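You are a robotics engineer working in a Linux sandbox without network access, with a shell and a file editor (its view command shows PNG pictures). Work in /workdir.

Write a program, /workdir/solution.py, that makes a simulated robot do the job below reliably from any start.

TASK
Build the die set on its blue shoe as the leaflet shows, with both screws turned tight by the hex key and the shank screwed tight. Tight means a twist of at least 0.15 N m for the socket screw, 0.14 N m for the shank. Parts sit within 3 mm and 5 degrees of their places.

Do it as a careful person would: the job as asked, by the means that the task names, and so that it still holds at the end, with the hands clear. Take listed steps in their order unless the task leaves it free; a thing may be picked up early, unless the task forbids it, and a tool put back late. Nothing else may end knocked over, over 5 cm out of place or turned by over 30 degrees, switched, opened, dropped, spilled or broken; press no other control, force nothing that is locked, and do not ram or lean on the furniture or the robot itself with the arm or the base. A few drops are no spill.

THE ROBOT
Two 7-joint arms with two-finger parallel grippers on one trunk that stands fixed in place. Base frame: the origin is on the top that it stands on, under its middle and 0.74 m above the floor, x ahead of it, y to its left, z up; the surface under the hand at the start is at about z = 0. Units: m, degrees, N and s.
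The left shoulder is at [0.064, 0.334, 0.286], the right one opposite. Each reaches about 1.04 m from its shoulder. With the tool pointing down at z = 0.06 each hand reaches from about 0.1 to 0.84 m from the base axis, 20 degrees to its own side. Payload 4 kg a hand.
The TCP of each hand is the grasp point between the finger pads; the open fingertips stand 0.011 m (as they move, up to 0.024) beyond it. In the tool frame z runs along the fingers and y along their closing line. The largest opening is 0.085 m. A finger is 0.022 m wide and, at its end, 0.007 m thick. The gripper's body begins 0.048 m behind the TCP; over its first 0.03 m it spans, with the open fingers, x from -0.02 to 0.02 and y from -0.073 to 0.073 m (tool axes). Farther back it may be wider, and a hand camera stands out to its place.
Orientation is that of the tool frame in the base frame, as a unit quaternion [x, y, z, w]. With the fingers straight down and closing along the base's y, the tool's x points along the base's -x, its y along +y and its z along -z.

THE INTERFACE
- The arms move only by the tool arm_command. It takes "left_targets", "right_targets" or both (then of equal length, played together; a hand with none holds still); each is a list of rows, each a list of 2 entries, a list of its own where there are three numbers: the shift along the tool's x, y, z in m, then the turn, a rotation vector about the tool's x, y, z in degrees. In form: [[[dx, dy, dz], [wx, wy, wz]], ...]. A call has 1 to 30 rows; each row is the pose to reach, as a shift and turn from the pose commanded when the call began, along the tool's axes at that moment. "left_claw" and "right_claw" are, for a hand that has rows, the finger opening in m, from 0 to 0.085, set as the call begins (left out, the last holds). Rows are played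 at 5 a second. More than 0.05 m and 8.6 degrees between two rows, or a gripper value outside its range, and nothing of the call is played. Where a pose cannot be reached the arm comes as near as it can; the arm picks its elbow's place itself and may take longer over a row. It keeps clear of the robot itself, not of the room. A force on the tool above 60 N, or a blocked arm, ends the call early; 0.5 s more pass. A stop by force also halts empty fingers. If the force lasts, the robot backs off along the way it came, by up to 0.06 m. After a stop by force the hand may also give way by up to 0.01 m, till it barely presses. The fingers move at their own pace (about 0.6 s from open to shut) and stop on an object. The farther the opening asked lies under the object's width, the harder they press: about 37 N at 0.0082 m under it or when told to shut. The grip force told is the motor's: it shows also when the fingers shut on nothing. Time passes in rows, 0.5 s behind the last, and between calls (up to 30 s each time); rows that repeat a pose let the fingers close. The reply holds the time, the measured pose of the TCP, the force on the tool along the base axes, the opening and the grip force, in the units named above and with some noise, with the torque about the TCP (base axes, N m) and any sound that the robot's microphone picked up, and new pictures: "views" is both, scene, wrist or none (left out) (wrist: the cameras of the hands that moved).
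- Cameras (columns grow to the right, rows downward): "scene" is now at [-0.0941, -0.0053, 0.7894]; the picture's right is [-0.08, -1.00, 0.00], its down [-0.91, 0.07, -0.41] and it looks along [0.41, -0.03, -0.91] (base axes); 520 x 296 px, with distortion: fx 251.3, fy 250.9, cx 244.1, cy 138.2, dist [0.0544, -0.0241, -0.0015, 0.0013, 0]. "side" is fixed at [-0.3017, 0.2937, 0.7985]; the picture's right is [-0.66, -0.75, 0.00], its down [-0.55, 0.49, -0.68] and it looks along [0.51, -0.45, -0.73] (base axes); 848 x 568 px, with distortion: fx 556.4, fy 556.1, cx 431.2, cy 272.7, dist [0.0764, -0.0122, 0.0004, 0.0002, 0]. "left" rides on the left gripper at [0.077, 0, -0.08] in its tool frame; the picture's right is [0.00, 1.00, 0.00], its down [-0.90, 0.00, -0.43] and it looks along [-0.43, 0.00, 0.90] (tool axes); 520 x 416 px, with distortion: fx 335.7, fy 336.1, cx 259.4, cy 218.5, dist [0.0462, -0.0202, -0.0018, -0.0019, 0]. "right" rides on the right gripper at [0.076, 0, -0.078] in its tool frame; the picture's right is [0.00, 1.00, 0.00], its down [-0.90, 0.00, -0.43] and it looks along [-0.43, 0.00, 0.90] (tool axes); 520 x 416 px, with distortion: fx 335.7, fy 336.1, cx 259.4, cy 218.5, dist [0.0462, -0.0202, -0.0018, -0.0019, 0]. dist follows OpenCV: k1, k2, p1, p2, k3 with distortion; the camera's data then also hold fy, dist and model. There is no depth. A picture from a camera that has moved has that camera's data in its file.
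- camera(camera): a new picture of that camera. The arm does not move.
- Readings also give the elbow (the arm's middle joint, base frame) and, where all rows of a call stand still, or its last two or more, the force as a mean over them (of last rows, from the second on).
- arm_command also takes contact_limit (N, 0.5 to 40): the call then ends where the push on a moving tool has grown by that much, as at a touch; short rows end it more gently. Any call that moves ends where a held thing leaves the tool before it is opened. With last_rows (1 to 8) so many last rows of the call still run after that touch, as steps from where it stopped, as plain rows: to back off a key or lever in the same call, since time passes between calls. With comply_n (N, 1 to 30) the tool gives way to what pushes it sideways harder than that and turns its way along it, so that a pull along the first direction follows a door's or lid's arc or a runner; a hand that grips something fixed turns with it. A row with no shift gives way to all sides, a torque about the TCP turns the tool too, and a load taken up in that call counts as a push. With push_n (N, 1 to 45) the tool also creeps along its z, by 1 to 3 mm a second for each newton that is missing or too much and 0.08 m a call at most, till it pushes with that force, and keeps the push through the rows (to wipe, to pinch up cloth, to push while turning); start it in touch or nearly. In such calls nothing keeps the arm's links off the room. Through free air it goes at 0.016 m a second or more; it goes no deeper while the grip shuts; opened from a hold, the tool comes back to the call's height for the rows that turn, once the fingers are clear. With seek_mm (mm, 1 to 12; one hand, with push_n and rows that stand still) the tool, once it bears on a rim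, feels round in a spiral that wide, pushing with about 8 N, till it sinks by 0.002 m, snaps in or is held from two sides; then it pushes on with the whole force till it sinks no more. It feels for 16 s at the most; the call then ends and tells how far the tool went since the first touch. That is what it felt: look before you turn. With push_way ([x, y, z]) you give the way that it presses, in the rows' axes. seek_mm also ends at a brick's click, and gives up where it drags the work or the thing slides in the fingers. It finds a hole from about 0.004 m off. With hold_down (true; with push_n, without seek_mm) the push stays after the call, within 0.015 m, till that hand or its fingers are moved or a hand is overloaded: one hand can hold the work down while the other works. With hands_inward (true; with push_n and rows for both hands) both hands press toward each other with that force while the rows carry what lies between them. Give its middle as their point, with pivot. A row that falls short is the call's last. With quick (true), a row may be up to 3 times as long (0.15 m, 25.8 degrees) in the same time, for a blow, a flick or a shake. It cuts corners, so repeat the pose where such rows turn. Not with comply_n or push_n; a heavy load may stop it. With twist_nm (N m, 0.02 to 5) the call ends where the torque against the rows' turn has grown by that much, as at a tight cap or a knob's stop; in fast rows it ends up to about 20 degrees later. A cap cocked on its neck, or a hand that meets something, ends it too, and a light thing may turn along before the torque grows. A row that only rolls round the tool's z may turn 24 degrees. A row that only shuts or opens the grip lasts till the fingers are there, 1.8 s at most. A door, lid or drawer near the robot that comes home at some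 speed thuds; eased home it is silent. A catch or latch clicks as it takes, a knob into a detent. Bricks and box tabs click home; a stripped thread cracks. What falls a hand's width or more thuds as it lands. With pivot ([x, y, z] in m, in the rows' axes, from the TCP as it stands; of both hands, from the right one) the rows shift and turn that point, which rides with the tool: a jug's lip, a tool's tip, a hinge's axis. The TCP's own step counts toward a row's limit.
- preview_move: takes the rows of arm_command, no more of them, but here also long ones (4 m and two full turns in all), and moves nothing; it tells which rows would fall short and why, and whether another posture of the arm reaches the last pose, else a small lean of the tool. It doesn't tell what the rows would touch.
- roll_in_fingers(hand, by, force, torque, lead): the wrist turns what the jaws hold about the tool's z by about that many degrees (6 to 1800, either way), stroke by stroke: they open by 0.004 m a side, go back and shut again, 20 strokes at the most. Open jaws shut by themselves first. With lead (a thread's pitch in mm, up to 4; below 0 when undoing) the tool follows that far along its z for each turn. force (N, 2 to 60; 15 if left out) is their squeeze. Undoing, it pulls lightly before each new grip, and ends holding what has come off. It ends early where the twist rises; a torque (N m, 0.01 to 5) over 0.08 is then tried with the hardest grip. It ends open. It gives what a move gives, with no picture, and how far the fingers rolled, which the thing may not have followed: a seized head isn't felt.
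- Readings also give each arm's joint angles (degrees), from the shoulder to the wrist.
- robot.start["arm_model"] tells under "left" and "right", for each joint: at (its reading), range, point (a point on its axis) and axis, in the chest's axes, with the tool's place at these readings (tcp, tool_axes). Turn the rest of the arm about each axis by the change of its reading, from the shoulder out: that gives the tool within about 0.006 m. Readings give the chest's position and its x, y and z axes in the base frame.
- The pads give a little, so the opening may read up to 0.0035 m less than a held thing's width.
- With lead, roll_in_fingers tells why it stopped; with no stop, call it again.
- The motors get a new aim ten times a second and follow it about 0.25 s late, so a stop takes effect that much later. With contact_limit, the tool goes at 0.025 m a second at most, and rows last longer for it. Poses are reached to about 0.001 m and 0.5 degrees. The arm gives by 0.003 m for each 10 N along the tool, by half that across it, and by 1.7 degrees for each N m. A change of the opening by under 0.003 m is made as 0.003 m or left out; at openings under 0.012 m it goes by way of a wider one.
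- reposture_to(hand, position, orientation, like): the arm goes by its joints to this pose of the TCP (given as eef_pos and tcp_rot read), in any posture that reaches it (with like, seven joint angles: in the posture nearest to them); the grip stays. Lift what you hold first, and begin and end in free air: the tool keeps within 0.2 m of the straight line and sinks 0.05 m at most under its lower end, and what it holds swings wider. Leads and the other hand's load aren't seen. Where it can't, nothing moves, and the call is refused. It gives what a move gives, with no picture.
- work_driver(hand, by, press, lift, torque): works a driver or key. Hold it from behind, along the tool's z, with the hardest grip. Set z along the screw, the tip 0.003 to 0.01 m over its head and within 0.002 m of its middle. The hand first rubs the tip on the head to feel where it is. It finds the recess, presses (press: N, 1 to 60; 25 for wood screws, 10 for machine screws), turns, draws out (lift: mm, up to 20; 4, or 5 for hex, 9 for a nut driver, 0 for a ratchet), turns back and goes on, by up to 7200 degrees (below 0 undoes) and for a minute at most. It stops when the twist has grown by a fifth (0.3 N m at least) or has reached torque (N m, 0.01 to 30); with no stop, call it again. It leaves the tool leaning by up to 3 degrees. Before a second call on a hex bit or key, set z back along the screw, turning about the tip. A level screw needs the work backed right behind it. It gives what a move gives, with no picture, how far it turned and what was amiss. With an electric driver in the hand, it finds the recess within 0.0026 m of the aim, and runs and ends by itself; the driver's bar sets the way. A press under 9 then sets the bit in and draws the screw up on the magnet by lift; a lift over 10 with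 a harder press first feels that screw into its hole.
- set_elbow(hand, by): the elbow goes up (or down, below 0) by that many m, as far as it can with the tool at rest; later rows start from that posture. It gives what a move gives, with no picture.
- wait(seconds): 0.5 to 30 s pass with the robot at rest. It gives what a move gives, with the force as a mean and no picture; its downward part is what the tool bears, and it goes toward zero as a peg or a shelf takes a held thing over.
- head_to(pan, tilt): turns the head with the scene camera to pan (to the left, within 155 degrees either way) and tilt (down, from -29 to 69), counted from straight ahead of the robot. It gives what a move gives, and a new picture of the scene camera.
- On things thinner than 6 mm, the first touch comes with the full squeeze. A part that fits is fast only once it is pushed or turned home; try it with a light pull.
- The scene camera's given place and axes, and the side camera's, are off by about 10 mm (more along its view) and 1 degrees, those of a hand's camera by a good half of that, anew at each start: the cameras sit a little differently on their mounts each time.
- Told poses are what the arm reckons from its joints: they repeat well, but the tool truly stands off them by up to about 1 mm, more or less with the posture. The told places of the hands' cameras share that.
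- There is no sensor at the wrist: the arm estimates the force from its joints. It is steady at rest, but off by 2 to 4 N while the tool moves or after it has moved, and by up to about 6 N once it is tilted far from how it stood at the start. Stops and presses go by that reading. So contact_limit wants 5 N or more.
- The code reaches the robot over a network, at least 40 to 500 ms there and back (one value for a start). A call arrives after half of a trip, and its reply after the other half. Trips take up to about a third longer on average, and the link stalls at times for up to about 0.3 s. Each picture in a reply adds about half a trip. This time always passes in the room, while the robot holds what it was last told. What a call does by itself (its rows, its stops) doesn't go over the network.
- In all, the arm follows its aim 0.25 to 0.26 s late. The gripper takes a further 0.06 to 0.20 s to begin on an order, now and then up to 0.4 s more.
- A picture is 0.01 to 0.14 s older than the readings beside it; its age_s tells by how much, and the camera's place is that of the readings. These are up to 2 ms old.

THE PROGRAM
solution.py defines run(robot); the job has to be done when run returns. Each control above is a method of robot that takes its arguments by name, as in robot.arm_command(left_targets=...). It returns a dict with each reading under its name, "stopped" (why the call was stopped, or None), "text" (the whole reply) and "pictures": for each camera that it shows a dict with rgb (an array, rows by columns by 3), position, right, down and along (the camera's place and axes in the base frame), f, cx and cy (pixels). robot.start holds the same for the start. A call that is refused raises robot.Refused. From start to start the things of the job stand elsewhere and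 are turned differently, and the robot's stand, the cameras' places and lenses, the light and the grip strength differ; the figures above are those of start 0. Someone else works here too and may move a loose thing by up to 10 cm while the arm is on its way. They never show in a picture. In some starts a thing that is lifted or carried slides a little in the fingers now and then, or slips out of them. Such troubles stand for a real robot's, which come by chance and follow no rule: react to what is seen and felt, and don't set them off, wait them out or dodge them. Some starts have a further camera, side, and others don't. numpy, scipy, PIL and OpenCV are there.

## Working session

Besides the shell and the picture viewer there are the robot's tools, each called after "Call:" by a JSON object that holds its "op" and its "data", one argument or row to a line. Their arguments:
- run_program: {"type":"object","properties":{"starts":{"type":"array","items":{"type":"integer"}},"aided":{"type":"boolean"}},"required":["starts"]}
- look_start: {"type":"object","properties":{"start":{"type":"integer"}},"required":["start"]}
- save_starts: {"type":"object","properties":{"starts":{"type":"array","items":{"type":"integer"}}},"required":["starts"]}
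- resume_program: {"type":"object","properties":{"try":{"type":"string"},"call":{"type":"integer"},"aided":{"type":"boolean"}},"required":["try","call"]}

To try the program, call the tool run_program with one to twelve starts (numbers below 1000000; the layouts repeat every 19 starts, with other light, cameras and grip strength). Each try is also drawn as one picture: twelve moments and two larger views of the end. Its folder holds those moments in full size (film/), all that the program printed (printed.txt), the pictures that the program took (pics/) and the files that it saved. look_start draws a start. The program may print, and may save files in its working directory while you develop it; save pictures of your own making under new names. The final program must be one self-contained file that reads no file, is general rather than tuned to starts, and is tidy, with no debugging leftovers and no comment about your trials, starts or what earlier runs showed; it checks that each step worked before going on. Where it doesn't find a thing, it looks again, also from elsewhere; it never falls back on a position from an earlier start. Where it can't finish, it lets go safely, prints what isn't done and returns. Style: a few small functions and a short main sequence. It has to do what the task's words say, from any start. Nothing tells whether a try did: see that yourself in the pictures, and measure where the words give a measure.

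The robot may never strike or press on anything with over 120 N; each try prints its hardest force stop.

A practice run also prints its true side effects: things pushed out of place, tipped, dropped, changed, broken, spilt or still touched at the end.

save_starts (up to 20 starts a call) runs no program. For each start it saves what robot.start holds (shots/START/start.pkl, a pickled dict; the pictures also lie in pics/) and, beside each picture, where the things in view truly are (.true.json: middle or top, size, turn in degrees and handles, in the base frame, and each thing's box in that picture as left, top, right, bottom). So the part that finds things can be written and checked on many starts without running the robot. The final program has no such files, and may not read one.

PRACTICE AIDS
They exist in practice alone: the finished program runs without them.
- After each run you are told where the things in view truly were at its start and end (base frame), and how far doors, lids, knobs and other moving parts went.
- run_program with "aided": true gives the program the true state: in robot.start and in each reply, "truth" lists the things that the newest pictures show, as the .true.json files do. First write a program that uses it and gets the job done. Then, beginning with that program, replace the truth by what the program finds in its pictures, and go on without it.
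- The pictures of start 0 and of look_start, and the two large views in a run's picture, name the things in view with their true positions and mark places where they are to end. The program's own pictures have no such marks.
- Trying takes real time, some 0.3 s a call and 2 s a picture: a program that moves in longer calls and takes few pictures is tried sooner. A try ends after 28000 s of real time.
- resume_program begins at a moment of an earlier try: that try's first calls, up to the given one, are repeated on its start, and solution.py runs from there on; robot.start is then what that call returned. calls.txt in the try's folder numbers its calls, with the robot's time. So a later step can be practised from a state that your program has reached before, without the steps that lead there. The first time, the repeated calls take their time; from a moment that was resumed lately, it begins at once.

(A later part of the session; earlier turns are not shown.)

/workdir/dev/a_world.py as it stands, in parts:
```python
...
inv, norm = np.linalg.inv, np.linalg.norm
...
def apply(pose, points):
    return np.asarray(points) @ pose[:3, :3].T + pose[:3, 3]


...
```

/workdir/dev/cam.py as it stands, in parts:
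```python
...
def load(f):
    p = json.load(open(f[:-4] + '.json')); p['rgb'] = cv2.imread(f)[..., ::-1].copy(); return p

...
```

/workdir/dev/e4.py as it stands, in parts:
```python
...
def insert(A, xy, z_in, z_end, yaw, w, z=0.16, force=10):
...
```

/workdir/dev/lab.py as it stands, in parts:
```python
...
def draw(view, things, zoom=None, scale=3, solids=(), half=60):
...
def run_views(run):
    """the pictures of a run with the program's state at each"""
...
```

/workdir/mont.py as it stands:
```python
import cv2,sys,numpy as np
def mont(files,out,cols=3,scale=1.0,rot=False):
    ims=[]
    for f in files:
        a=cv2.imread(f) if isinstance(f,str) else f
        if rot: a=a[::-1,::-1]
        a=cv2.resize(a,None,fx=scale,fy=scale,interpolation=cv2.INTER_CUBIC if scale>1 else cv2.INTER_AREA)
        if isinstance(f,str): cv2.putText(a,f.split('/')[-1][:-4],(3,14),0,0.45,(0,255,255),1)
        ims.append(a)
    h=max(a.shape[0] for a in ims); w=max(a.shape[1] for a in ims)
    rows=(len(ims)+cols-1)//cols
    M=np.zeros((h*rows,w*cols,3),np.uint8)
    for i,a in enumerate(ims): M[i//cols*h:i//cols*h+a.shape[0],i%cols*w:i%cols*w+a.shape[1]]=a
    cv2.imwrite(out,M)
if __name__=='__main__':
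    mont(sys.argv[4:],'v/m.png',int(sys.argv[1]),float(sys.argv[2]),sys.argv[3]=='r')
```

```bash
cd /workdir && awk '/== tightening/,/== thin/' runs/017_start37/log.txt | cut -c1-210 | grep -v "shows line_up" | head -70
```

```text
[245 365s] == tightening the screws
[246 365s]  choose hex key 0.2s left w 16 bother 0 pitch 0 spin -29 -> pitch 0 spin 2
[250 371s]   shows take hex key edge 0.38 tint 0.94 moved [-0.6 -0.2] 0.3 err [-0.2  0.8 -0.1] tilt 0 yaw 0.3
[252 374s]   arm_comm l contact=9 z=105.6 F=[ 1.4 -0.7  0.5] w=24.9  
[253 375s]   arm_comm l left_cl=0.0 z=105.6 F=[ 1.1 -0.6  0.7] w=16.5  
[259 386s]   grip err [-0.3  0.3 -0.1] tilt 0 yaw 0.2 
[261 390s]   arm_comm l push_n=6 z=159.5 F=[0.3 0.4 6.3] w=16.5 load [21.5 14.  58.9] tilt 0.1 
[262 397s]   arm_comm l push_n=6 twist_n=0.45 z=158.3 F=[ 2.  -0.5  5.6] w=16.5 load [20.6 14.8 57.7] tilt 0.2 
[268 407s]   grip err [ 0.3 -0.7 -0.7] tilt 0 yaw -0.3 
[270 411s]   arm_comm l push_n=6 z=158.4 F=[ 0.  -1.   6.2] w=16.5 load [21.5 13.8 57.8] tilt 0.3 
[271 418s]   arm_comm l push_n=6 twist_n=0.45 z=157.5 F=[ 1.3 -0.8  5.2] w=16.5 load [21.  14.5 56.9] tilt 0.4 
[277 429s]   grip err [-0.2 -0.  -0.4] tilt 0 yaw 0.0 
[279 433s]   arm_comm l push_n=6 z=161.3 F=[ 1.1 -1.7  2.8] w=16.5 load [20.8 13.9 60.7] tilt 0.2 
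[280 440s]   arm_comm l push_n=6 twist_n=0.45 z=156.5 F=[1.3 0.3 2.8] w=16.5 load [21.2 14.4 55.9] tilt 0.1 
[286 451s]   grip err [ 0.5 -0.1 -0.6] tilt 0 yaw -0.2 
[288 455s]   arm_comm l push_n=6 z=156.7 F=[ 1.5 -0.2  2.5] w=16.5 load [21.7 13.7 56.1] tilt 0.3 
[289 462s]   arm_comm l push_n=6 twist_n=0.45 z=155.7 F=[ 0.2 -0.1  5.9] w=16.5 load [21.6 14.1 55.1] tilt 0.2 
[295 473s]   grip err [-0.2 -0.6 -0.3] tilt 0 yaw -0.4 
[297 477s]   arm_comm l push_n=6 z=160.4 F=[1.8 0.3 1.7] w=16.5 load [20.6 14.3 59.8] tilt 0.3 
[298 484s]   arm_comm l push_n=6 twist_n=0.45 z=158.5 F=[1.4 0.6 6.8] w=16.8 load [23.3 14.4 57.9] tilt 0.5 
[304 495s]   grip err [-0.2 -0.4 -0.1] tilt 0 yaw -0.4 
[306 499s]   arm_comm l push_n=6 z=158.7 F=[1.2 0.6 4.9] w=16.8 load [21.4 15.4 58.1] tilt 0.3 
[307 506s]   arm_comm l push_n=6 twist_n=0.45 z=154.0 F=[ 3.4 -0.3  7.1] w=16.8 load [22.5 13.7 53.4] tilt 0.5 
[313 517s]   grip err [ 0.1 -0.1 -0.8] tilt 0 yaw -0.2 
[315 521s]   arm_comm l push_n=6 z=157.7 F=[ 0.7 -0.6  0.8] w=16.5 load [20.7 14.  57.1] tilt 0.3 
[316 528s]   arm_comm l push_n=6 twist_n=0.45 z=153.2 F=[0.8 1.  6.7] w=16.8 load [23.5 14.2 52.6] tilt 0.5 
[322 539s]   grip err [ 0.3 -0.4 -1.1] tilt 0 yaw 0.4 
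[324 543s]   arm_comm l push_n=6 z=153.3 F=[ 0.5 -0.5  1.7] w=16.5 load [20.8 14.2 52.7] tilt 0.3 
[325 550s]   arm_comm l push_n=6 twist_n=0.45 z=152.6 F=[ 0.8 -0.8  5.2] w=16.5 load [21.  14.1 52. ] tilt 0.2 
[331 560s]   grip err [ 0.   0.3 -0.4] tilt 0 yaw -0.2 
[333 565s]   arm_comm l push_n=6 z=152.4 F=[ 2.9 -0.3  3.6] w=16.5 load [20.9 14.  51.8] tilt 0.3 
[334 572s]   arm_comm l push_n=6 twist_n=0.45 z=151.6 F=[ 1.6 -0.1  3.6] w=16.5 load [21.4 14.2 51. ] tilt 0.3 
[340 582s]   grip err [-0.1 -0.2 -0.9] tilt 0 yaw 0.4 
[342 586s]   arm_comm l push_n=6 z=151.8 F=[3.  0.4 1.2] w=16.5 load [21.  14.4 51.2] tilt 0.2 
[343 590s]   arm_comm l push_n=6 twist_n=0.45 z=151.6 F=[ 1.1 -0.9  0. ] w=16.5 load [21.3 13.8 51. ] tilt 0.1 stopped in row 12 (left hand): the torque grew by the amount asked; the commanded pose is now the m
[347 595s]   grip err [ 0.6 -0.5 -1.1] tilt 0 yaw -0.6 
[349 599s]   arm_comm l push_n=6 z=161.6 F=[ 2.6 -1.3  3.5] w=16.5 load [20.6 14.  61. ] tilt 0.1 
[350 603s]   arm_comm l push_n=6 twist_n=0.45 z=152.9 F=[ 0.5 -0.6 -0.4] w=16.5 load [21.  13.6 52.3] tilt 0.2 stopped in row 13 (left hand): the torque grew by the amount asked; the commanded pose is now the m
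[354 608s]   grip err [ 0.1  0.2 -0.9] tilt 0 yaw -0.6 
[356 612s]   arm_comm l push_n=6 z=159.1 F=[ 1.  -0.8  7.1] w=16.5 load [-20.9 -13.4  58.5] tilt 0.2 
[357 619s]   arm_comm l push_n=6 twist_n=0.45 z=158.1 F=[0.7 1.6 4.3] w=16.5 load [-21.4 -13.4  57.5] tilt 0.2 
[363 630s]   grip err [-0.5  0.1 -1. ] tilt 0 yaw -0.4 
[365 634s]   arm_comm l push_n=6 z=158.8 F=[ 0.9 -0.4  1.3] w=16.5 load [-20.5 -14.1  58.2] tilt 0.2 
[366 641s]   arm_comm l push_n=6 twist_n=0.45 z=157.4 F=[ 0.6 -1.2  3.8] w=16.5 load [-20.7 -13.6  56.8] tilt 0.3 
[372 651s]   grip err [ 0.6  0.2 -0.1] tilt 0 yaw 0.4 
[374 655s]   arm_comm l push_n=6 z=160.3 F=[ 0.7 -0.5  1.4] w=16.5 load [-20.7 -13.8  59.7] tilt 0.1 
[375 662s]   arm_comm l push_n=6 twist_n=0.45 z=156.3 F=[2.8 0.6 6.6] w=16.5 load [-19.9 -13.5  55.7] tilt 0.3 
[381 673s]   grip err [-0.   0.  -0.5] tilt 0 yaw -0.1 
[383 677s]   arm_comm l push_n=6 z=159.2 F=[ 2.  -0.7  1.7] w=16.5 load [-20.6 -13.8  58.6] tilt 0.0 
[384 684s]   arm_comm l push_n=6 twist_n=0.45 z=155.7 F=[-1.2 -0.5  6.8] w=16.5 load [-20.9 -14.   55.1] tilt 0.0 
[390 695s]   grip err [-0.1  0.3 -0. ] tilt 1 yaw -0.2 
[392 699s]   arm_comm l push_n=6 z=156.9 F=[ 2.2 -1.   0.7] w=16.5 load [-21.1 -14.   56.3] tilt 0.2 
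[393 706s]   arm_comm l push_n=6 twist_n=0.45 z=154.5 F=[-0.3 -0.5  5.1] w=16.5 load [-19.9 -13.7  53.9] tilt 0.4 
[399 717s]   grip err [ 0.5 -0.2 -0.5] tilt 1 yaw 0.4 
[401 721s]   arm_comm l push_n=6 z=157.9 F=[ 1.4 -0.7  1.5] w=16.5 load [-20.7 -13.6  57.3] tilt 0.2 
[402 728s]   arm_comm l push_n=6 twist_n=0.45 z=154.0 F=[1.1 0.  4.5] w=16.5 load [-20.7 -14.   53.4] tilt 0.3 
[408 738s]   grip err [ 0.3 -0.4 -0.8] tilt 0 yaw 0.4 
[410 742s]   arm_comm l push_n=6 z=155.5 F=[ 1.7 -0.4  1.3] w=16.5 load [-21.1 -13.9  54.9] tilt 0.1 
[411 750s]   arm_comm l push_n=6 twist_n=0.45 z=153.1 F=[0.6 1.3 3.3] w=16.5 load [-20.5 -13.8  52.5] tilt 0.1 
[416 759s]   grip err [-0.3 -0.4 -0.9] tilt 0 yaw -0.1 
[418 763s]   arm_comm l push_n=6 z=153.0 F=[2.3 0.8 2.1] w=16.5 load [-21.1 -13.7  52.4] tilt 0.2 
[419 770s]   arm_comm l push_n=6 twist_n=0.45 z=152.1 F=[1.2 1.8 3.6] w=16.8 load [-19.3 -14.1  51.5] tilt 0.5 
[425 781s]   grip err [-0.1  0.1 -0.5] tilt 0 yaw 0.0 
[427 785s]   arm_comm l push_n=6 z=158.8 F=[ 1.4 -0.2  0.5] w=16.5 load [-20.6 -14.3  58.2] tilt 0.3 
[428 796s]   arm_comm l push_n=6 twist_n=0.45 z=151.6 F=[2.1 0.1 4.7] w=16.5 load [-21.  -13.7  51. ] tilt 0.0 
[434 806s]   grip err [ 0.2  0.1 -0.7] tilt 0 yaw -0.1 
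[436 810s]   arm_comm l push_n=6 z=152.7 F=[ 0.6 -1.1 -0.3] w=16.5 load [-21.3 -13.6  52.1] tilt 0.3 
[437 814s]   arm_comm l push_n=6 twist_n=0.45 z=151.2 F=[ 2.2 -1.2 -0.7] w=16.5 load [-20.9 -14.1  50.6] tilt 0.1 stopped in row 12 (left hand): the torque grew by the amount asked; the commanded pose is now th
[441 818s]   grip err [-0.3 -0.5 -0.4] tilt 0 yaw -0.6 
[443 822s]   arm_comm l push_n=6 z=160.2 F=[ 0.7 -2.1  0.3] w=16.5 load [-21.5 -14.3  59.6] tilt 0.2 
```

```bash
cd /workdir && awk '/== tightening/,/== thin/' runs/017_start33/log.txt | cut -c1-190 | grep -v "shows line_up" | head -75
```

```text
[326 491s] == tightening the screws
[331 501s]  choose hex key 0.2s right w 16 bother 0 pitch 0 spin 88 -> pitch 0 spin 1
[336 509s]   shows take hex key edge 0.35 tint 0.95 moved [-0.1  0.5] -0.2 err [ 0.6 -0.1 -0.1] tilt 0 yaw -0.2
[338 512s]   arm_comm r contact=9 z=105.2 F=[ 0.4 -0.1  2.5] w=25.3  
[339 514s]   arm_comm r right_c=0.0 z=105.4 F=[0.5 0.  2.7] w=16.3  
[343 519s]   grip err [ 1.4  5.1 -1.9] tilt 5 yaw -0.0 
[345 524s]   arm_comm r push_n=6 z=158.9 F=[-0.2 -1.1  2.3] w=16.3 load [22.3 13.9 58.5] tilt 0.1 
[346 531s]   arm_comm r push_n=6 twist_n=0.45 z=147.3 F=[-0.5  1.   5. ] w=16.3 load [19.5 14.6 46.9] tilt 0.5 
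[351 541s]   grip err [ 1.2  5.1 -1.4] tilt 6 yaw 0.5 
[353 546s]   arm_comm r push_n=6 z=161.9 F=[-0.7  0.1  1.2] w=16.3 load [20.3 13.8 61.5] tilt 0.4 
[354 553s]   arm_comm r push_n=6 twist_n=0.45 z=147.4 F=[-0.5  0.5  4.4] w=16.3 load [21.  14.8 47. ] tilt 0.3 
[359 563s]   grip err [ 0.5  4.5 -1.6] tilt 6 yaw 0.4 
[361 568s]   arm_comm r push_n=6 z=160.8 F=[0.7 1.  2.8] w=16.3 load [19.6 14.  60.4] tilt 0.3 
[362 575s]   arm_comm r push_n=6 twist_n=0.45 z=147.2 F=[1.  0.1 5.2] w=16.3 load [21.1 14.9 46.8] tilt 0.4 
[367 586s]   grip err [ 0.5  5.1 -1.7] tilt 6 yaw 0.5 
[369 590s]   arm_comm r push_n=6 z=159.7 F=[ 0.  -0.3  1.3] w=16.3 load [21.2 14.  59.3] tilt 0.2 
[370 597s]   arm_comm r push_n=6 twist_n=0.45 z=147.3 F=[-0.4  0.   5.2] w=16.3 load [20.7 15.  46.9] tilt 0.5 
[376 608s]   grip err [ 0.4  5.3 -1.1] tilt 6 yaw 0.7 
[378 613s]   arm_comm r push_n=6 z=160.3 F=[ 0.6 -0.2  2.1] w=16.3 load [20.4 14.3 59.9] tilt 0.0 
[379 620s]   arm_comm r push_n=6 twist_n=0.45 z=147.3 F=[-0.4 -0.4  5.1] w=16.3 load [20.3 14.  46.9] tilt 0.2 
[385 632s]   grip err [ 0.6  5.7 -1.6] tilt 6 yaw 0.7 
[387 636s]   arm_comm r push_n=6 z=160.1 F=[-0.1 -0.1  1.5] w=16.3 load [21.  13.9 59.7] tilt 0.2 
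[388 643s]   arm_comm r push_n=6 twist_n=0.45 z=147.0 F=[-0.4  0.1  5.4] w=16.3 load [19.6 14.8 46.6] tilt 0.7 
[393 653s]   grip err [ 1.   5.9 -1.5] tilt 6 yaw -0.3 
[395 658s]   arm_comm r push_n=6 z=158.6 F=[-0.7 -0.5  1.8] w=16.3 load [20.4 14.4 58.2] tilt 0.3 
[396 665s]   arm_comm r push_n=6 twist_n=0.45 z=147.4 F=[-0.6  0.6  6.2] w=16.3 load [20.8 13.9 47. ] tilt 0.2 
[401 676s]   grip err [ 0.3  5.3 -2.1] tilt 6 yaw 0.4 
[403 680s]   arm_comm r push_n=6 z=161.1 F=[ 0.3 -0.6  1.4] w=16.3 load [20.7 14.7 60.7] tilt 0.2 
[404 687s]   arm_comm r push_n=6 twist_n=0.45 z=147.3 F=[0.2 0.5 5.3] w=16.3 load [20.4 14.5 46.9] tilt 0.2 
[409 698s]   grip err [ 1.1  5.3 -1.6] tilt 7 yaw -0.2 
[411 702s]   arm_comm r push_n=6 z=160.4 F=[0.4 0.1 2.1] w=16.3 load [20.1 13.6 60. ] tilt 0.4 
[412 709s]   arm_comm r push_n=6 twist_n=0.45 z=147.3 F=[-0.4  0.2  5. ] w=16.3 load [20.7 14.2 46.9] tilt 0.2 
[417 720s]   grip err [ 0.5  1.5 -5.6] tilt 2 yaw -0.1 CORRECTED [  0.3  -0.  -11.1] [ 1.8 -3.7  0. ] -> err [1.8 0.4 5.6] tilt 2 yaw -0.1
[420 725s]   arm_comm r push_n=6 z=158.3 F=[ 1.1 -0.1  7.4] w=17.9 load [20.8 14.4 69.1] tilt 0.2 
[421 732s]   arm_comm r push_n=6 twist_n=0.45 z=158.5 F=[0.6 0.4 5.5] w=17.9 load [20.5 14.  69.3] tilt 0.1 
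[426 743s]   grip err [ 1.7 -0.3  5.1] tilt 4 yaw 0.5 
[429 748s]   arm_comm r push_n=6 z=158.1 F=[-0.2 -1.9  7.2] w=17.9 load [21.  14.  68.9] tilt 0.4 
[430 755s]   arm_comm r push_n=6 twist_n=0.45 z=158.5 F=[-0.8  0.2  4.8] w=17.9 load [19.5 14.1 69.3] tilt 0.2 
[436 766s]   grip err [ 1.7 -0.1  5.2] tilt 4 yaw 0.4 
[439 772s]   arm_comm r push_n=6 z=158.3 F=[-1.2 -1.4  6.1] w=17.9 load [20.6 14.1 69.1] tilt 0.3 
[440 779s]   arm_comm r push_n=6 twist_n=0.45 z=158.7 F=[ 0.3 -0.3  5.1] w=17.9 load [20.5 14.5 69.5] tilt 0.3 
[447 791s]   grip err [ 1.9 -0.2  4.6] tilt 4 yaw 0.5 
[450 797s]   arm_comm r push_n=6 z=158.0 F=[-1.1 -1.2  4.7] w=17.9 load [21.  14.  68.8] tilt 0.2 
[451 804s]   arm_comm r push_n=6 twist_n=0.45 z=158.3 F=[0.6 0.9 6. ] w=17.9 load [20.6 14.6 69.1] tilt 0.3 
[456 814s]   grip err [ 1.8 -0.3  4.7] tilt 3 yaw -0.4 
[459 820s]   arm_comm r push_n=6 z=157.9 F=[ 0.9 -0.7  5.6] w=17.9 load [20.7 15.  68.7] tilt 0.4 
[460 827s]   arm_comm r push_n=6 twist_n=0.45 z=158.4 F=[ 1.  -0.4  5.1] w=17.9 load [21.7 13.9 69.2] tilt 0.1 
[466 838s]   grip err [ 1.2 -0.4  1.9] tilt 4 yaw -0.3 
[468 842s]   arm_comm r push_n=6 z=154.8 F=[ 0.6 -0.4  5.5] w=15.6 load [20.4 13.7 65.6] tilt 0.3 
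[469 849s]   arm_comm r push_n=6 twist_n=0.45 z=155.0 F=[0.1 3.5 4.2] w=15.6 load [20.2 15.1 65.8] tilt 0.3 
[475 860s]   grip err [ 1.5 -0.3  1.6] tilt 4 yaw -0.0 
[477 865s]   arm_comm r push_n=6 z=154.8 F=[ 0.1 -0.7  5.7] w=15.6 load [21.2 14.2 65.6] tilt 0.2 
[478 872s]   arm_comm r push_n=6 twist_n=0.45 z=155.0 F=[-0.3 -0.3  5.6] w=15.6 load [21.4 14.2 65.8] tilt 0.1 
[483 882s]   grip err [ 1.7 -0.6  1.6] tilt 4 yaw -0.1 
[485 887s]   arm_comm r push_n=6 z=154.8 F=[-0.2  0.2  5.2] w=15.6 load [20.  15.  65.6] tilt 0.1 
[486 894s]   arm_comm r push_n=6 twist_n=0.45 z=154.9 F=[-0.1  0.4  5.7] w=15.6 load [20.2 15.1 65.7] tilt 0.2 
[491 904s]   grip err [ 2.3 -0.4  1. ] tilt 4 yaw -0.3 
[493 908s]   arm_comm r push_n=6 z=154.8 F=[-0.9 -1.   6.7] w=15.6 load [20.  13.1 65.6] tilt 0.2 
[494 916s]   arm_comm r push_n=6 twist_n=0.45 z=154.8 F=[ 0.6 -0.5  8. ] w=15.2 load [20.8 13.8 65.6] tilt 0.5 
[500 927s]   grip err [ 1.4 -0.3  2. ] tilt 3 yaw 0.1 
[502 931s]   arm_comm r push_n=6 z=154.5 F=[ 0.9 -0.4  4.8] w=15.2 load [21.  14.3 65.3] tilt 0.2 
[503 938s]   arm_comm r push_n=6 twist_n=0.45 z=154.7 F=[-0.1  1.6  6.2] w=15.2 load [21.8 14.9 65.5] tilt 0.2 
[508 948s]   grip err [ 1.8 -0.3  1.5] tilt 4 yaw -0.1 
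[510 953s]   arm_comm r push_n=6 z=154.7 F=[ 0.  -1.3  7.5] w=15.2 load [19.7 14.7 65.5] tilt 0.4 
[511 960s]   arm_comm r push_n=6 twist_n=0.45 z=154.8 F=[-1.8  1.4  4.6] w=15.2 load [18.6 14.5 65.6] tilt 0.0 
[517 971s]   grip err [ 1.9 -0.5  1.8] tilt 3 yaw -0.0 
[519 976s]   arm_comm r push_n=6 z=154.8 F=[ 0.2 -1.5  4.7] w=15.2 load [22.  12.6 65.6] tilt 0.1 
[520 983s]   arm_comm r push_n=6 twist_n=0.45 z=154.8 F=[2.5 0.  5. ] w=15.2 load [21.7 13.8 65.6] tilt 0.2 
[526 994s]   grip err [ 1.3 -0.7  1.7] tilt 4 yaw -0.0 
[528 998s]   arm_comm r push_n=6 z=154.5 F=[-1.  -0.5  6. ] w=15.2 load [20.4 15.4 65.3] tilt 0.2 
[529 1005s]   arm_comm r push_n=6 twist_n=0.45 z=154.9 F=[0.5 0.  4.8] w=15.2 load [21.1 16.1 65.7] tilt 0.5 
[534 1016s]   grip err [ 2.  -0.5  0.8] tilt 4 yaw 0.4 
[536 1020s]   arm_comm r push_n=6 z=154.5 F=[-0.8 -0.1  6.4] w=15.2 load [18.4 13.5 65.3] tilt 0.2 
[537 1027s]   arm_comm r push_n=6 twist_n=0.45 z=154.7 F=[0.7 0.5 4.7] w=15.2 load [20.1 12.7 65.5] tilt 0.4 
[542 1037s]   grip err [1.1 0.4 1.2] tilt 4 yaw -0.4 
```

```bash
cd /workdir && cat > t35.py <<'E'
import sys; sys.path.insert(0,'dev')
from lab import *
ims=[]
for run,ns in (('017_start37',(259,)),('017_start33',(343,417,466)),('017_start32',(399,)),('017_start36',(408,))):
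    V=run_views(run)
    for v in V:
        if v.n in ns:
            arm=[a for a in v.bench.arms if a.name==v.cam][0]
            im=draw(v,[arm.load],scale=1)
            cv2.putText(im,f'{run} {v.n}',(5,20),0,0.6,(0,0,255),2); ims.append(im)
            print(run,v.n,[t for t in v.truth if t['name']=='hex key'], arm.pose)
cv2.imwrite('v/a.png',np.vstack([np.hstack(ims[:3]),np.hstack(ims[3:6])]))
E
python3 t35.py
```

```text
017_start37 259 [{'name': 'hex key', 'centre': [0.289, 0.029, 0.133], 'size': [0.084, 0.017, 0.116], 'yaw': 71.0, 'tilt': 0, 'foot_top_z': [0.075, 0.192]}] [[ 0.322  0.947 -0.003  0.289]
 [ 0.947 -0.322  0.     0.029]
 [-0.    -0.003 -1.     0.176]
 [ 0.     0.     0.     1.   ]]
017_start33 343 [{'name': 'hex key', 'centre': [0.288, -0.076, 0.134], 'size': [0.084, 0.017, 0.116], 'yaw': -8.0, 'tilt': 5, 'foot_top_z': [0.075, 0.193]}] [[-0.99   0.14  -0.002  0.289]
 [ 0.14   0.99   0.    -0.071]
 [ 0.002 -0.    -1.     0.175]
 [ 0.     0.     0.     1.   ]]
017_start33 417 [{'name': 'hex key', 'centre': [0.289, -0.073, 0.138], 'size': [0.084, 0.017, 0.116], 'yaw': -7.0, 'tilt': 2, 'foot_top_z': [0.08, 0.197]}] [[-0.992  0.124  0.004  0.289]
 [ 0.124  0.992 -0.    -0.071]
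 [-0.004  0.    -1.     0.175]
 [ 0.     0.     0.     1.   ]]
017_start33 466 [{'name': 'hex key', 'centre': [0.288, -0.07, 0.131], 'size': [0.084, 0.017, 0.116], 'yaw': -7.0, 'tilt': 4, 'foot_top_z': [0.07, 0.192]}] [[-0.99   0.127 -0.067  0.29 ]
 [ 0.124  0.991  0.042 -0.071]
 [ 0.072  0.033 -0.997  0.164]
 [ 0.     0.     0.     1.   ]]
017_start32 399 [{'name': 'hex key', 'centre': [0.34, 0.038, 0.143], 'size': [0.084, 0.017, 0.116], 'yaw': 76.0, 'tilt': 11, 'foot_top_z': [0.078, 0.209]}] [[ 0.233  0.972 -0.001  0.339]
 [ 0.972 -0.233  0.007  0.029]
 [ 0.007 -0.002 -1.     0.175]
 [ 0.     0.     0.     1.   ]]
017_start36 408 [{'name': 'hex key', 'centre': [0.287, 0.029, 0.136], 'size': [0.084, 0.017, 0.116], 'yaw': 0.0, 'tilt': 3, 'foot_top_z': [0.076, 0.197]}] [[-0.998  0.006 -0.056  0.289]
 [ 0.006  1.     0.     0.029]
 [ 0.056 -0.    -0.998  0.169]
 [ 0.     0.     0.     1.   ]]
```

View /workdir/v/a.png

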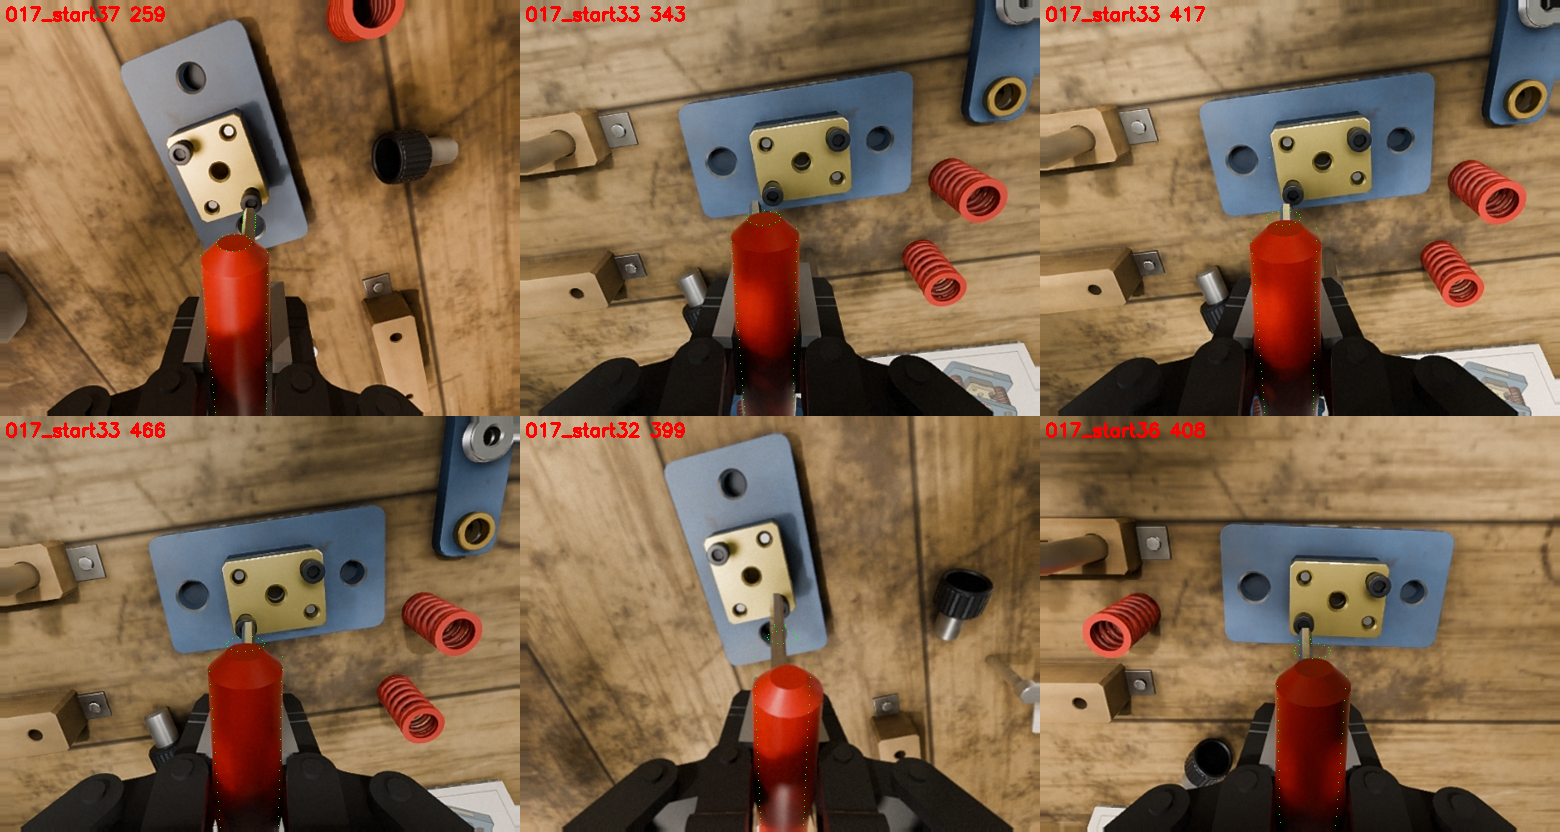

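```bash
cd /workdir && cat > keylog.py <<'E'
import sys,re
for run in sys.argv[1:]:
    on=False; out=[]
    for l in open(f'runs/{run}/log.txt'):
        if '== tightening' in l: on=True
        elif '==' in l and on: break
        if not on: continue
        m=re.search(r'grip err \[(.*?)\] tilt (\d+)',l)
        if m: out.append(f"|{','.join(f'{float(x):.0f}' for x in m[1].split())} t{m[2]}"+(' C' if 'CORR' in l else ''))
        m=re.search(r'twist_n.*z=([\d.]+).*w=([\d.]+)',l)
        if m: out.append(f" z{float(m[1]):.0f} w{m[2]}"+(' STOP' if 'torque grew' in l else ''))
        if 'TROUBLE' in l: out.append(' TROUBLE'); break
    print(run,''.join(out)[:900])
E
python3 keylog.py 017_start{32,35,36,40,42,43}
```

```text
017_start32 |5,-3,-2 t6 z137 w18.8|3,6,-4 t8 z109 w16.0|-1,-9,-10 t11 C z148 w15.6|0,-3,4 t2 z147 w15.6|-1,-2,3 t2 z146 w15.2|-1,-2,2 t3 z149 w15.2|-1,-2,3 t3 z145 w15.2|-1,-3,3 t2 z144 w15.2|-0,-3,2 t2 z143 w15.2|-1,-2,3 t2 z142 w15.2|0,-2,2 t3 z141 w15.2|-1,-3,2 t3 z141 w15.2 STOP|-1,-2,2 t3 C z106 w14.8|2,-8,7 t10 z106 w14.8|2,-8,6 t10 C z107 w14.8|1,-7,8 t9 z106 w14.8|1,-8,6 t10 z106 w14.8|1,-8,7 t9 z106 w14.8|1,-8,6 t9 z106 w14.8|1,-9,8 t9 z106 w14.4|1,-8,6 t10 z106 w14.4|1,-8,6 t10 z106 w14.4|0,-8,7 t9 z106 w14.4|1,-8,6 t9 z106 w14.4|1,-8,6 t10 z105 w14.4|1,-9,6 t10 z105 w14.4 TROUBLE
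017_start35 |0,-0,0 t0 z159 w16.4|-0,0,-0 t0 z158 w16.4|0,-0,-0 t0 z157 w16.4|-0,-0,0 t0 z156 w16.4|4,-1,-1 t5 z148 w16.4|5,-2,-2 t6 z148 w16.4|5,-2,-1 t6 z148 w16.4|5,-2,-1 t6 z148 w16.4|3,-1,-5 t3 C z156 w17.9|2,-2,4 t3 z152 w15.6|1,-2,-0 t3 z152 w15.6|1,-2,-0 t3 C z152 w15.6|1,-2,5 t4 z152 w15.6|1,-2,6 t3 z152 w15.6|1,-2,6 t3 z152 w15.6|0,-2,5 t3 z152 w15.6|0,-2,6 t3 z152 w15.6|1,-2,5 t3 z151 w15.6|1,-2,6 t3 z151 w15.6|0,-2,5 t3 z151 w15.6|1,-1,5 t3 z152 w15.6|1,-1,5 t3 z151 w15.6|0,-2,5 t3 z151 w15.2|1,-1,4 t3 z151 w15.2|1,-1,5 t3 z151 w15.2|1,-1,5 t3 z150 w15.2 TROUBLE
017_start36 |0,-0,-0 t0 z162 w16.5|-0,-0,-1 t0 z157 w16.5|0,-0,-1 t0 z156 w16.5|-0,1,-0 t1 z155 w16.8|-0,1,-0 t1 z154 w16.8|-0,0,-1 t0 z154 w16.5|-0,1,-0 t0 z153 w16.5|-0,-0,-1 t0 z152 w17.5|0,2,-1 t3 z156 w19.1|-0,0,-2 t0 z150 w19.1|-0,0,-2 t0 z150 w19.1 STOP|-0,0,-2 t0 C z150 w18.2|1,0,-3 t3 C z146 w15.2|1,0,6 t3 z146 w15.2|1,-0,5 t3 z147 w15.2|1,0,6 t3 z146 w15.2|2,-0,5 t3 z146 w15.2|1,0,6 t3 z146 w15.2|1,0,5 t4 z146 w15.2|2,0,6 t4 z146 w15.2|1,0,5 t3 z146 w15.2|1,0,5 t3 z146 w15.2|2,-0,5 t3 z146 w15.2|2,0,6 t4 z146 w15.2|1,1,5 t3 z146 w15.2|1,1,5 t3 z146 w15.2 TROUBLE
017_start40 |0,-0,-0 t0 z161 w16.8|-0,-0,-0 t0 z157 w16.3|1,-0,-1 t1 z155 w19.1|2,-1,-1 t3 z155 w18.9|1,-0,-2 t1 C z159 w19.1|-1,-1,5 t3 z159 w19.1|1,0,4 t1 z157 w19.1|0,1,4 t0 z152 w18.9|0,0,4 t0 z151 w18.9|-0,2,3 t0 z150 w18.9|-0,1,3 t0 z153 w18.9|0,1,3 t0 z153 w18.4|0,1,3 t0 z152 w18.4|0,1,3 t0 z148 w18.4|0,1,2 t1 z146 w17.9|0,2,1 t1 z146 w17.9 STOP|0,1,1 t1 z145 w17.9 STOP|-0,1,-0 t1|-1,2,-0 t1 z141 w17.3|-2,2,-1 t4 C|-2,2,2 t3 z141 w16.8|-3,2,2 t3|-2,1,2 t3 z141 w16.8|-2,2,2 t3|-2,2,2 t3|-2,2,2 t3 TROUBLE
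017_start42 |1,-0,-0 t1 z157 w19.3|-0,0,-2 t0 z156 w18.7|1,0,-2 t1 z154 w19.3|0,1,-2 t0 z153 w18.7|0,0,-2 t0 z152 w18.7|0,-0,-2 t0 z152 w18.7|0,-0,-2 t0 z151 w18.7|-0,-0,-3 t0 z150 w18.7|0,0,-3 t0 z153 w18.7|0,-0,-3 t0 z149 w18.7 STOP|0,-1,-3 t0 C z153 w18.4|-0,-2,3 t2 z153 w18.4|1,-1,3 t2 z148 w18.4 STOP|0,1,3 t0 z101 w18.4|0,1,2 t1 z101 w18.4|0,1,3 t0 z101 w18.4|-0,1,3 t1 z101 w18.4|0,1,2 t0 z101 w18.4|0,0,2 t1 z101 w18.4|0,1,2 t1 z100 w18.0|-0,0,1 t1 z100 w18.0|0,1,2 t1 z100 w18.0|-1,0,2 t0 z100 w18.0|0,1,1 t1 z100 w18.0|0,0,2 t1 z100 w18.0|-0,1,2 t1 z100 w18.0|0,1,1 t1 z100 w18.0|-0,0,2 t1 z100 w18.0|0,0,1 t1 z100 w18.0|-0,1,0 t1 z100 w18.0|-0,0,0 t1 z99 w18.0|-0,0,1 t1 z99 w17.6|0,0,1 t1 z99 w17.6|0,1,0 t1 z98 w16.4|-2,1,-1 t3 z97 w16.0|-0,1,-1 t2 C z97 w15.7|-0,-0,6 t2 z107 w15.7|-0,1,5 t2 z97 w15.7|0,1,6 t1 z97 w15.1 TROUBLE
017_start43 |0,-0,-0 t0 z158 w16.3|-0,0,-1 t1 z157 w16.3|0,1,-0 t1 z156 w16.3|-0,0,-0 t1 z156 w16.3|0,0,-0 t1 z154 w16.8|-0,0,-1 t1 z154 w16.3|-0,0,-1 t1 z153 w16.8|0,0,0 t0 z156 w16.8|-0,-0,-0 t1 z155 w16.8|-0,-0,-1 t0 z151 w16.3 STOP|-0,0,-1 t1 z152 w16.3 STOP|0,-0,-1 t0 z158 w16.8|0,0,-1 t0 z157 w16.3|-1,0,-1 t1 z156 w16.3|0,-0,-2 t0 z155 w16.3|-0,-0,-0 t0 z154 w16.8|0,-1,-1 t0 z154 w16.3|0,0,-1 t0 z157 w16.3|0,-0,-1 t0 z157 w18.9|0,-2,-1 t2 z151 w19.1|0,2,-2 t3 C z157 w17.7|2,2,3 t3 z153 w18.4|1,2,3 t3 z150 w19.1|-1,1,2 t0 z149 w19.1|-1,-0,2 t0 z150 w19.1 STOP|-1,-0,2 t0 z149 w19.1 STOP|-0,1,2 t0|0,0,1 t1|0,1,1 t1
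```

```bash
cd /workdir && cat > t36.py <<'E'
import sys; sys.path.insert(0,'dev')
from lab import *
np.set_printoptions(precision=1)
for run in sys.argv[1:]:
    f=open(f'runs/{run}/views.pkl','rb'); out=[]
    while True:
        try: n,cam,caller,st=pickle.load(f)
        except EOFError: break
        if cam=='scene': continue
        a=st['arms'][cam=='right']
        if a['load'] and a['load'][0]=='hex key':
            t=[t for t in st['truth'] if t['name']=='hex key'][0]
            c=apply(inv(a['pose']),t['centre'])*1000
            out.append(f"{a['opening']*1000:.1f}:{c[0]:.0f},{c[1]:.0f},{c[2]:.0f}")
    print(run,' '.join(out[:44]))
E
python3 t36.py 017_start{32,33,35,36,40,42}
```

```text
017_start32 16.4:0,-6,40 18.8:-7,-1,37 16.0:9,-1,32 15.6:8,-2,32 15.6:8,-1,31 15.2:7,-1,31 15.2:8,-1,31 15.2:8,-1,31 15.2:8,-1,30 15.2:8,-1,31 15.2:7,-1,30 15.2:8,-1,31 15.2:7,-1,30 14.8:8,-4,29 14.8:7,-4,29 14.8:8,-4,29 14.8:8,-4,28 14.8:8,-3,29 14.8:8,-4,28 14.8:9,-4,29 14.4:8,-3,28 14.4:8,-4,28 14.4:8,-3,28 14.4:8,-3,28 14.4:8,-4,27 14.4:9,-4,27 14.4:9,-2,27 14.4:7,-2,27 14.0:9,-1,26 14.0:9,-1,26 15.2:-4,0,32 15.2:-5,1,32 15.2:-5,1,31 15.2:-6,1,32 15.2:-5,1,31 15.2:-6,2,31 15.2:-6,1,31 15.2:-6,1,31 15.2:-6,1,31 14.8:-6,2,31 14.8:-7,1,30 14.8:-7,1,30 14.8:-7,1,31 14.8:-7,2,30
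017_start33 16.3:1,-5,41 16.3:1,-5,41 16.3:-0,-5,41 16.3:-0,-5,41 16.3:-0,-5,41 16.3:-0,-6,41 16.3:0,-6,41 16.3:-0,-5,40 16.3:0,-5,41 17.9:0,-2,37 17.9:-0,-1,37 17.9:-0,-1,37 17.9:0,-1,36 17.9:0,-1,36 15.6:-0,-1,33 15.6:-0,-1,33 15.2:0,-1,33 15.2:1,-1,33 15.2:-0,-1,33 15.2:0,-1,33 15.2:0,-1,33 15.2:-0,-0,33 15.2:1,-1,32 15.2:-1,-2,33 15.2:0,-0,33 15.2:-0,-1,32 15.2:-0,-1,33 15.2:0,-1,33 15.2:-0,-1,32 15.2:-0,-1,32 14.7:0,-2,31 14.7:-0,-2,31 14.7:0,-2,31 14.7:-0,-2,30 14.5:0,-2,29 14.5:-0,-2,29 16.3:2,-0,43 16.3:2,-0,43 16.3:1,-0,42 16.3:1,4,40 18.9:2,2,39 18.9:2,1,39 18.9:3,2,39 18.9:3,2,39
017_start35 16.4:0,-0,43 16.4:-0,0,42 16.4:0,-0,42 16.4:1,0,43 16.8:0,-5,41 16.4:0,-5,41 16.4:0,-5,41 16.4:0,-5,41 17.9:0,-3,37 17.9:-0,-3,37 15.6:0,-2,33 15.6:1,-2,33 15.6:1,-2,32 15.6:1,-2,33 15.6:-0,-2,33 15.6:0,-1,33 15.6:-0,-1,33 15.6:0,-2,32 15.6:0,-2,33 15.6:0,-1,32 15.6:-0,-1,33 15.6:-0,-1,33 15.2:0,-1,32 15.2:-0,-2,32 15.2:-0,-1,33 15.2:-0,-1,32 15.2:-1,-1,32 15.2:-0,-1,32 15.2:-1,-1,32 15.2:-1,-1,31 15.2:-1,-0,31 15.2:-1,-0,32 15.2:-1,-1,31 15.2:-1,0,31 15.2:-1,0,31 15.2:-1,0,31 15.2:-1,-0,30 15.2:-1,1,30 14.8:-1,0,30 14.8:-2,-0,30 14.8:-2,-1,31 15.2:1,0,31
017_start36 16.5:0,0,42 16.5:-0,0,42 16.5:0,0,42 16.5:-0,-1,42 16.5:0,-1,42 16.5:0,-1,42 16.5:-0,-1,42 16.5:-0,-0,41 17.2:1,-3,42 19.1:-0,-0,40 19.1:0,-0,40 19.1:0,-0,40 15.2:0,-1,33 15.2:0,-1,33 15.2:0,0,32 15.2:-0,-0,32 15.2:1,0,32 15.2:0,-0,32 15.2:-0,-0,32 15.2:0,-0,33 15.2:0,-0,32 15.2:0,-0,32 15.2:1,-0,32 15.2:1,-0,32 15.2:-0,-1,31 15.2:0,-1,32 15.2:-0,-0,31 15.2:0,-1,31 14.9:-0,-1,31 14.9:-1,-1,30 14.5:-1,-1,29 14.5:-0,-1,29 13.9:-1,-2,28 13.9:-1,-2,27 13.9:0,-2,27 13.9:-0,-3,27 13.9:1,-3,26 13.9:0,-3,26 13.9:1,-3,26 13.9:1,-3,26 13.9:1,-3,26 13.9:2,-3,25 13.9:2,-2,26 13.9:2,-3,26
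017_start40 16.3:-1,-0,42 16.3:-0,0,42 16.3:-1,-1,41 17.3:-0,-2,41 19.1:-0,-1,41 19.1:-2,0,40 19.1:-4,-1,39 18.9:-5,0,39 18.9:-3,-0,39 18.9:-5,1,38 18.9:-4,1,38 18.9:-4,0,38 18.4:-4,0,38 18.4:-4,0,38 18.4:-4,-0,37 17.9:-4,0,36 17.9:-4,0,36 17.7:-4,1,35 17.7:-4,1,35 16.8:-4,3,34 16.8:-4,3,34 16.8:-3,3,34 16.8:-3,2,34 16.8:-3,3,34 16.8:-3,3,34 16.8:-4,3,34 16.8:-3,3,34 16.8:-3,2,34 16.3:1,-0,42 16.3:1,1,42 16.3:2,-0,42 16.3:1,-0,42 16.3:1,0,42 16.3:1,0,41 16.3:1,0,41 16.3:1,0,41 16.3:1,1,41 16.3:1,0,42 16.3:1,0,42 16.3:1,-1,42 16.3:3,0,42 16.3:3,1,41 14.0:5,-3,26 14.0:6,-3,26
017_start42 16.4:-0,-1,42 19.3:-0,0,40 19.3:-1,-0,40 18.7:-1,-0,40 18.7:-0,-0,40 18.7:0,-0,40 18.7:0,-0,40 18.7:0,0,39 18.7:-1,-0,39 18.7:-0,-0,39 18.7:0,-1,39 18.4:0,-0,38 18.4:-0,-1,38 18.4:-2,-0,38 18.4:-3,0,38 18.4:-2,0,38 18.4:-2,0,38 18.4:-2,-0,37 18.4:-2,-0,37 18.0:-2,-0,37 18.0:-2,0,37 18.0:-3,-0,37 18.0:-1,1,37 18.0:-2,-0,36 18.0:-2,-0,37 18.0:-2,0,37 18.0:-2,0,36 18.0:-1,0,37 18.0:-2,-0,36 18.0:-2,1,36 18.0:-2,0,36 17.6:-2,0,37 17.6:-2,-0,36 17.6:-2,0,36 16.0:-1,2,34 16.0:-2,0,34 15.7:-2,-0,34 15.7:-3,0,33 15.7:-3,-0,34 15.1:-4,0,33 15.1:-3,1,33 15.1:-4,1,33 15.1:-4,0,32 15.1:-3,0,32
```

```bash
cd /workdir && for a in "32 112 232" "34 135 152" "35 190 203" "35 268 279" "35 344 354"; do set -- $a; echo "--- $1"; awk -v a=$2 -v b=$3 '{n=substr($1,2)+0} n>=a && n<=b' runs/017_start$1/log.txt | cut -c1-230; done
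```

```text
--- 32
[114 158s]   shows sits die block edge 0.40 tint 0.98 moved [-0.2 -0. ] -0.0 err [0.4 0.6 0. ] tilt 0 yaw -0.1
[114 158s] == bush
[115 158s]  choose bush 0.1s right w 20 bother 0 pitch 0 spin -3 -> pitch -0 spin 10
[120 163s]   shows take bush edge 0.36 tint 0.79 moved [-0.1  0.4] 0.0 err [ 0.9 -0.7  0. ] tilt 0
[122 166s]   arm_comm r contact=9 z=31.0 F=[-1.9 -0.1  0.1] w=28.8  
[123 167s]   arm_comm r right_c=0.0 z=31.2 F=[-1.3  1.9 -0.4] w=0.0  
[123 167s] TROUBLE the fingers missed the bush
[185 224s] stock: missing [] 18 views 6s shoe [325.6  49.6]; hex key [ 410.1 -220.8]; spring [438.1 385.8]; spring [107.9 192.2]; stripper plate [428.7 171.7]; top plate [524.1 400.7]; thick pillar [ 295.5 -149. ]; thin pillar [ 2
[186 224s]  choose bush 0.1s left w 20 bother 0 pitch 0 spin -5 -> pitch -0 spin -43
[190 236s]   shows take bush edge 0.33 tint 0.52 moved [-0.3  0.1] 0.0 err [-0.  -0.5  0. ] tilt 0
[192 239s]   arm_comm l contact=9 z=31.3 F=[0.3 0.9 0.1] w=28.8  
[193 240s]   arm_comm l left_cl=0.0 z=31.2 F=[0.2 0.7 0.1] w=19.6  
[197 244s]   grip err [ 0.3 -0.1  0.6] tilt 0 
[197 244s]   shows line_up shoe edge 0.37 tint 0.74 moved [-0.2 -0.4] -0.1 err [ 0.2 -0.1 -0. ] tilt 0 yaw 0.1
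[199 247s]   arm_comm l contact=8 z=65.1 F=[1.1 2.2 7.5] w=19.6 load [ 0.1  0.6 33.9] tilt 0.2 
[200 249s]   arm_comm l contact=30 z=60.1 F=[-3.2  2.3 17.8] w=19.6 load [ 0.9  0.5 28.9] tilt 0.2 
[203 252s] == pressing the bush
[204 253s]   arm_comm l left_cl=0.0 z=104.7 F=[ 0.5 -0.3 -1.4] w=0.0  
[207 255s]   shows reach_over shoe edge 0.30 tint 0.68 moved [0.2 0.1] -0.1 err [ 0.3 -0.4 -0. ] tilt 0 yaw 0.0
[209 259s]   arm_comm l contact=10 z=68.9 F=[-0.9  0.8  0.6] w=0.0  stopped in row 7 (left hand): the force on the tool changed by as much as was asked; the commanded pose now lies on the row's line, as far along as the tool got
[210 261s]   arm_comm l push_n=45 z=59.7 F=[-7.5  7.6 46. ] w=0.0  
[211 263s]   arm_comm l push_n=5 z=59.9 F=[-1.   0.2  6. ] w=0.0  
[213 265s] == stripper plate
[214 265s]  choose stripper plate 0.1s left w 60 bother 5 pitch 0 spin 0 -> pitch -0 spin 47
[218 268s]   shows take stripper plate edge 0.35 tint 0.24 moved [0.1 0.3] -0.0 err [ 0.5 -0.2  0. ] tilt 0 yaw 0.3
[220 272s]   arm_comm l contact=9 z=20.0 F=[-2.   0.4  0.7] w=69.2  
[221 273s]   arm_comm l left_cl=0.0 z=20.1 F=[ 0.2  0.1 -0.4] w=60.0  
[222 275s]   arm_comm l  z=65.2 F=[ 0.8 -0.1  0.2] w=0.0 load [-121.6  103.6   45.1] tilt 0.3 stopped in row 4 (left hand): the held thing left the tool; the commanded pose is now the measured one
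[222 275s] TROUBLE the left arm did not get there (stopped in row 4 (left hand): the held thing left the tool; the commanded pose is now the measured one)
[223 276s]   arm_comm l left_cl=0.0 z=64.9 F=[ 0.4 -0.3  0.3] w=0.0 load [-121.8  103.1   44.8] tilt 0.4 
--- 34
[135 171s] preview: right hand would fall short: row 9, 10, 11, 12, 13, 14, 15, 16, 17, 18, 19, 20, 21 (row 9: joint 1 at its end (1 is at the shoulder); short by 0.085 m and 2.0 degrees; another posture of the arm reach
[138 175s]  choose bush 2.0s left w 20 bother 0 pitch 15 spin -118 -> pitch 15 spin -27
[143 183s]   shows take bush edge 0.24 tint 0.60 moved [ 0.5 -0.3] -0.0 err [ 0.6 -0.7  0. ] tilt 0
[145 187s]   arm_comm l contact=9 z=33.7 F=[-0.9 -0.6  0.6] w=28.8  
[146 188s]   arm_comm l left_cl=0.0 z=33.7 F=[-0.5 -1.1  0.1] w=19.2  
[149 191s]   arm_comm l  z=103.1 F=[-1.6 -0.4  0. ] w=0.0 load [-190.5   30.3   69.1] tilt 4.9 stopped in row 7 (left hand): the held thing left the tool; the commanded pose is now the measured one
[149 191s] TROUBLE the left arm did not get there (stopped in row 7 (left hand): the held thing left the tool; the commanded pose is now the measured one)
[150 192s]   arm_comm l left_cl=0.0 z=103.5 F=[-0.9 -0.3  0.2] w=0.0 load [-190.    30.6   69.5] tilt 4.8 
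--- 35
[193 285s]   shows sits screw edge 0.28 tint 0.28 moved [ 0.  -0.1] -0.0 err [-0.2 -0.2  0. ] tilt 0
[193 285s] == second screw
[193 285s]  choose screw 0.0s None
[194 285s]  choose screw 0.9s right w 8 bother 35 pitch 0 spin -10 -> pitch 0 spin -147
[198 293s]   shows take screw edge 0.24 tint 0.44 moved [-0.   0.8] -0.1 err [ 0.  -0.1  0.6] tilt 86
[200 296s]   arm_comm r contact=9 z=28.3 F=[0.2 0.8 0. ] w=21.5  
[201 298s]   arm_comm r right_c=0.0 z=31.5 F=[0.1 2.2 6.7] w=0.0  
[201 298s] TROUBLE the fingers missed the screw
--- 35
[271 377s]   shows take screw edge 0.33 tint 0.60 moved [-0.   0.5] 0.1 err [-0.5  0.   0.6] tilt 86
[273 380s]   arm_comm l contact=9 z=24.5 F=[ 1.4 -0.8  1.1] w=26.9  
[274 382s]   arm_comm l left_cl=0.0 z=25.4 F=[ 0.4 -0.7 -0.1] w=7.0  
[277 388s]   arm_comm l  z=160.9 F=[ 1.7 -1.2  0.2] w=0.0 load [ 113.9 -113.5  139.3] tilt 85.6 heard: thud | stopped in row 18 (left hand): the held thing left the tool; the commanded pose is now the measured one
[277 388s] TROUBLE the left arm did not get there (stopped in row 18 (left hand): the held thing left the tool; the commanded pose is now the measured one)
[278 388s]   arm_comm l left_cl=0.0 z=161.1 F=[ 1.3 -1.   0.2] w=0.0 load [ 113.9 -113.4  139.5] tilt 85.6 
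--- 35
[344 466s]  choose screw 0.4s left w 8 bother 5 pitch 10 spin 2 -> pitch 10 spin 85
[349 475s]   shows take screw edge 0.30 tint 0.52 moved [-0.  -0.2] -0.0 err [-0.1  0.4  0.6] tilt 85
[351 478s]   arm_comm l contact=9 z=27.1 F=[1.  0.7 0.7] w=13.7  
[352 479s]   arm_comm l left_cl=0.0 z=31.4 F=[ 0.4 -1.2  8.7] w=0.0  
[352 479s] TROUBLE the fingers missed the screw
```

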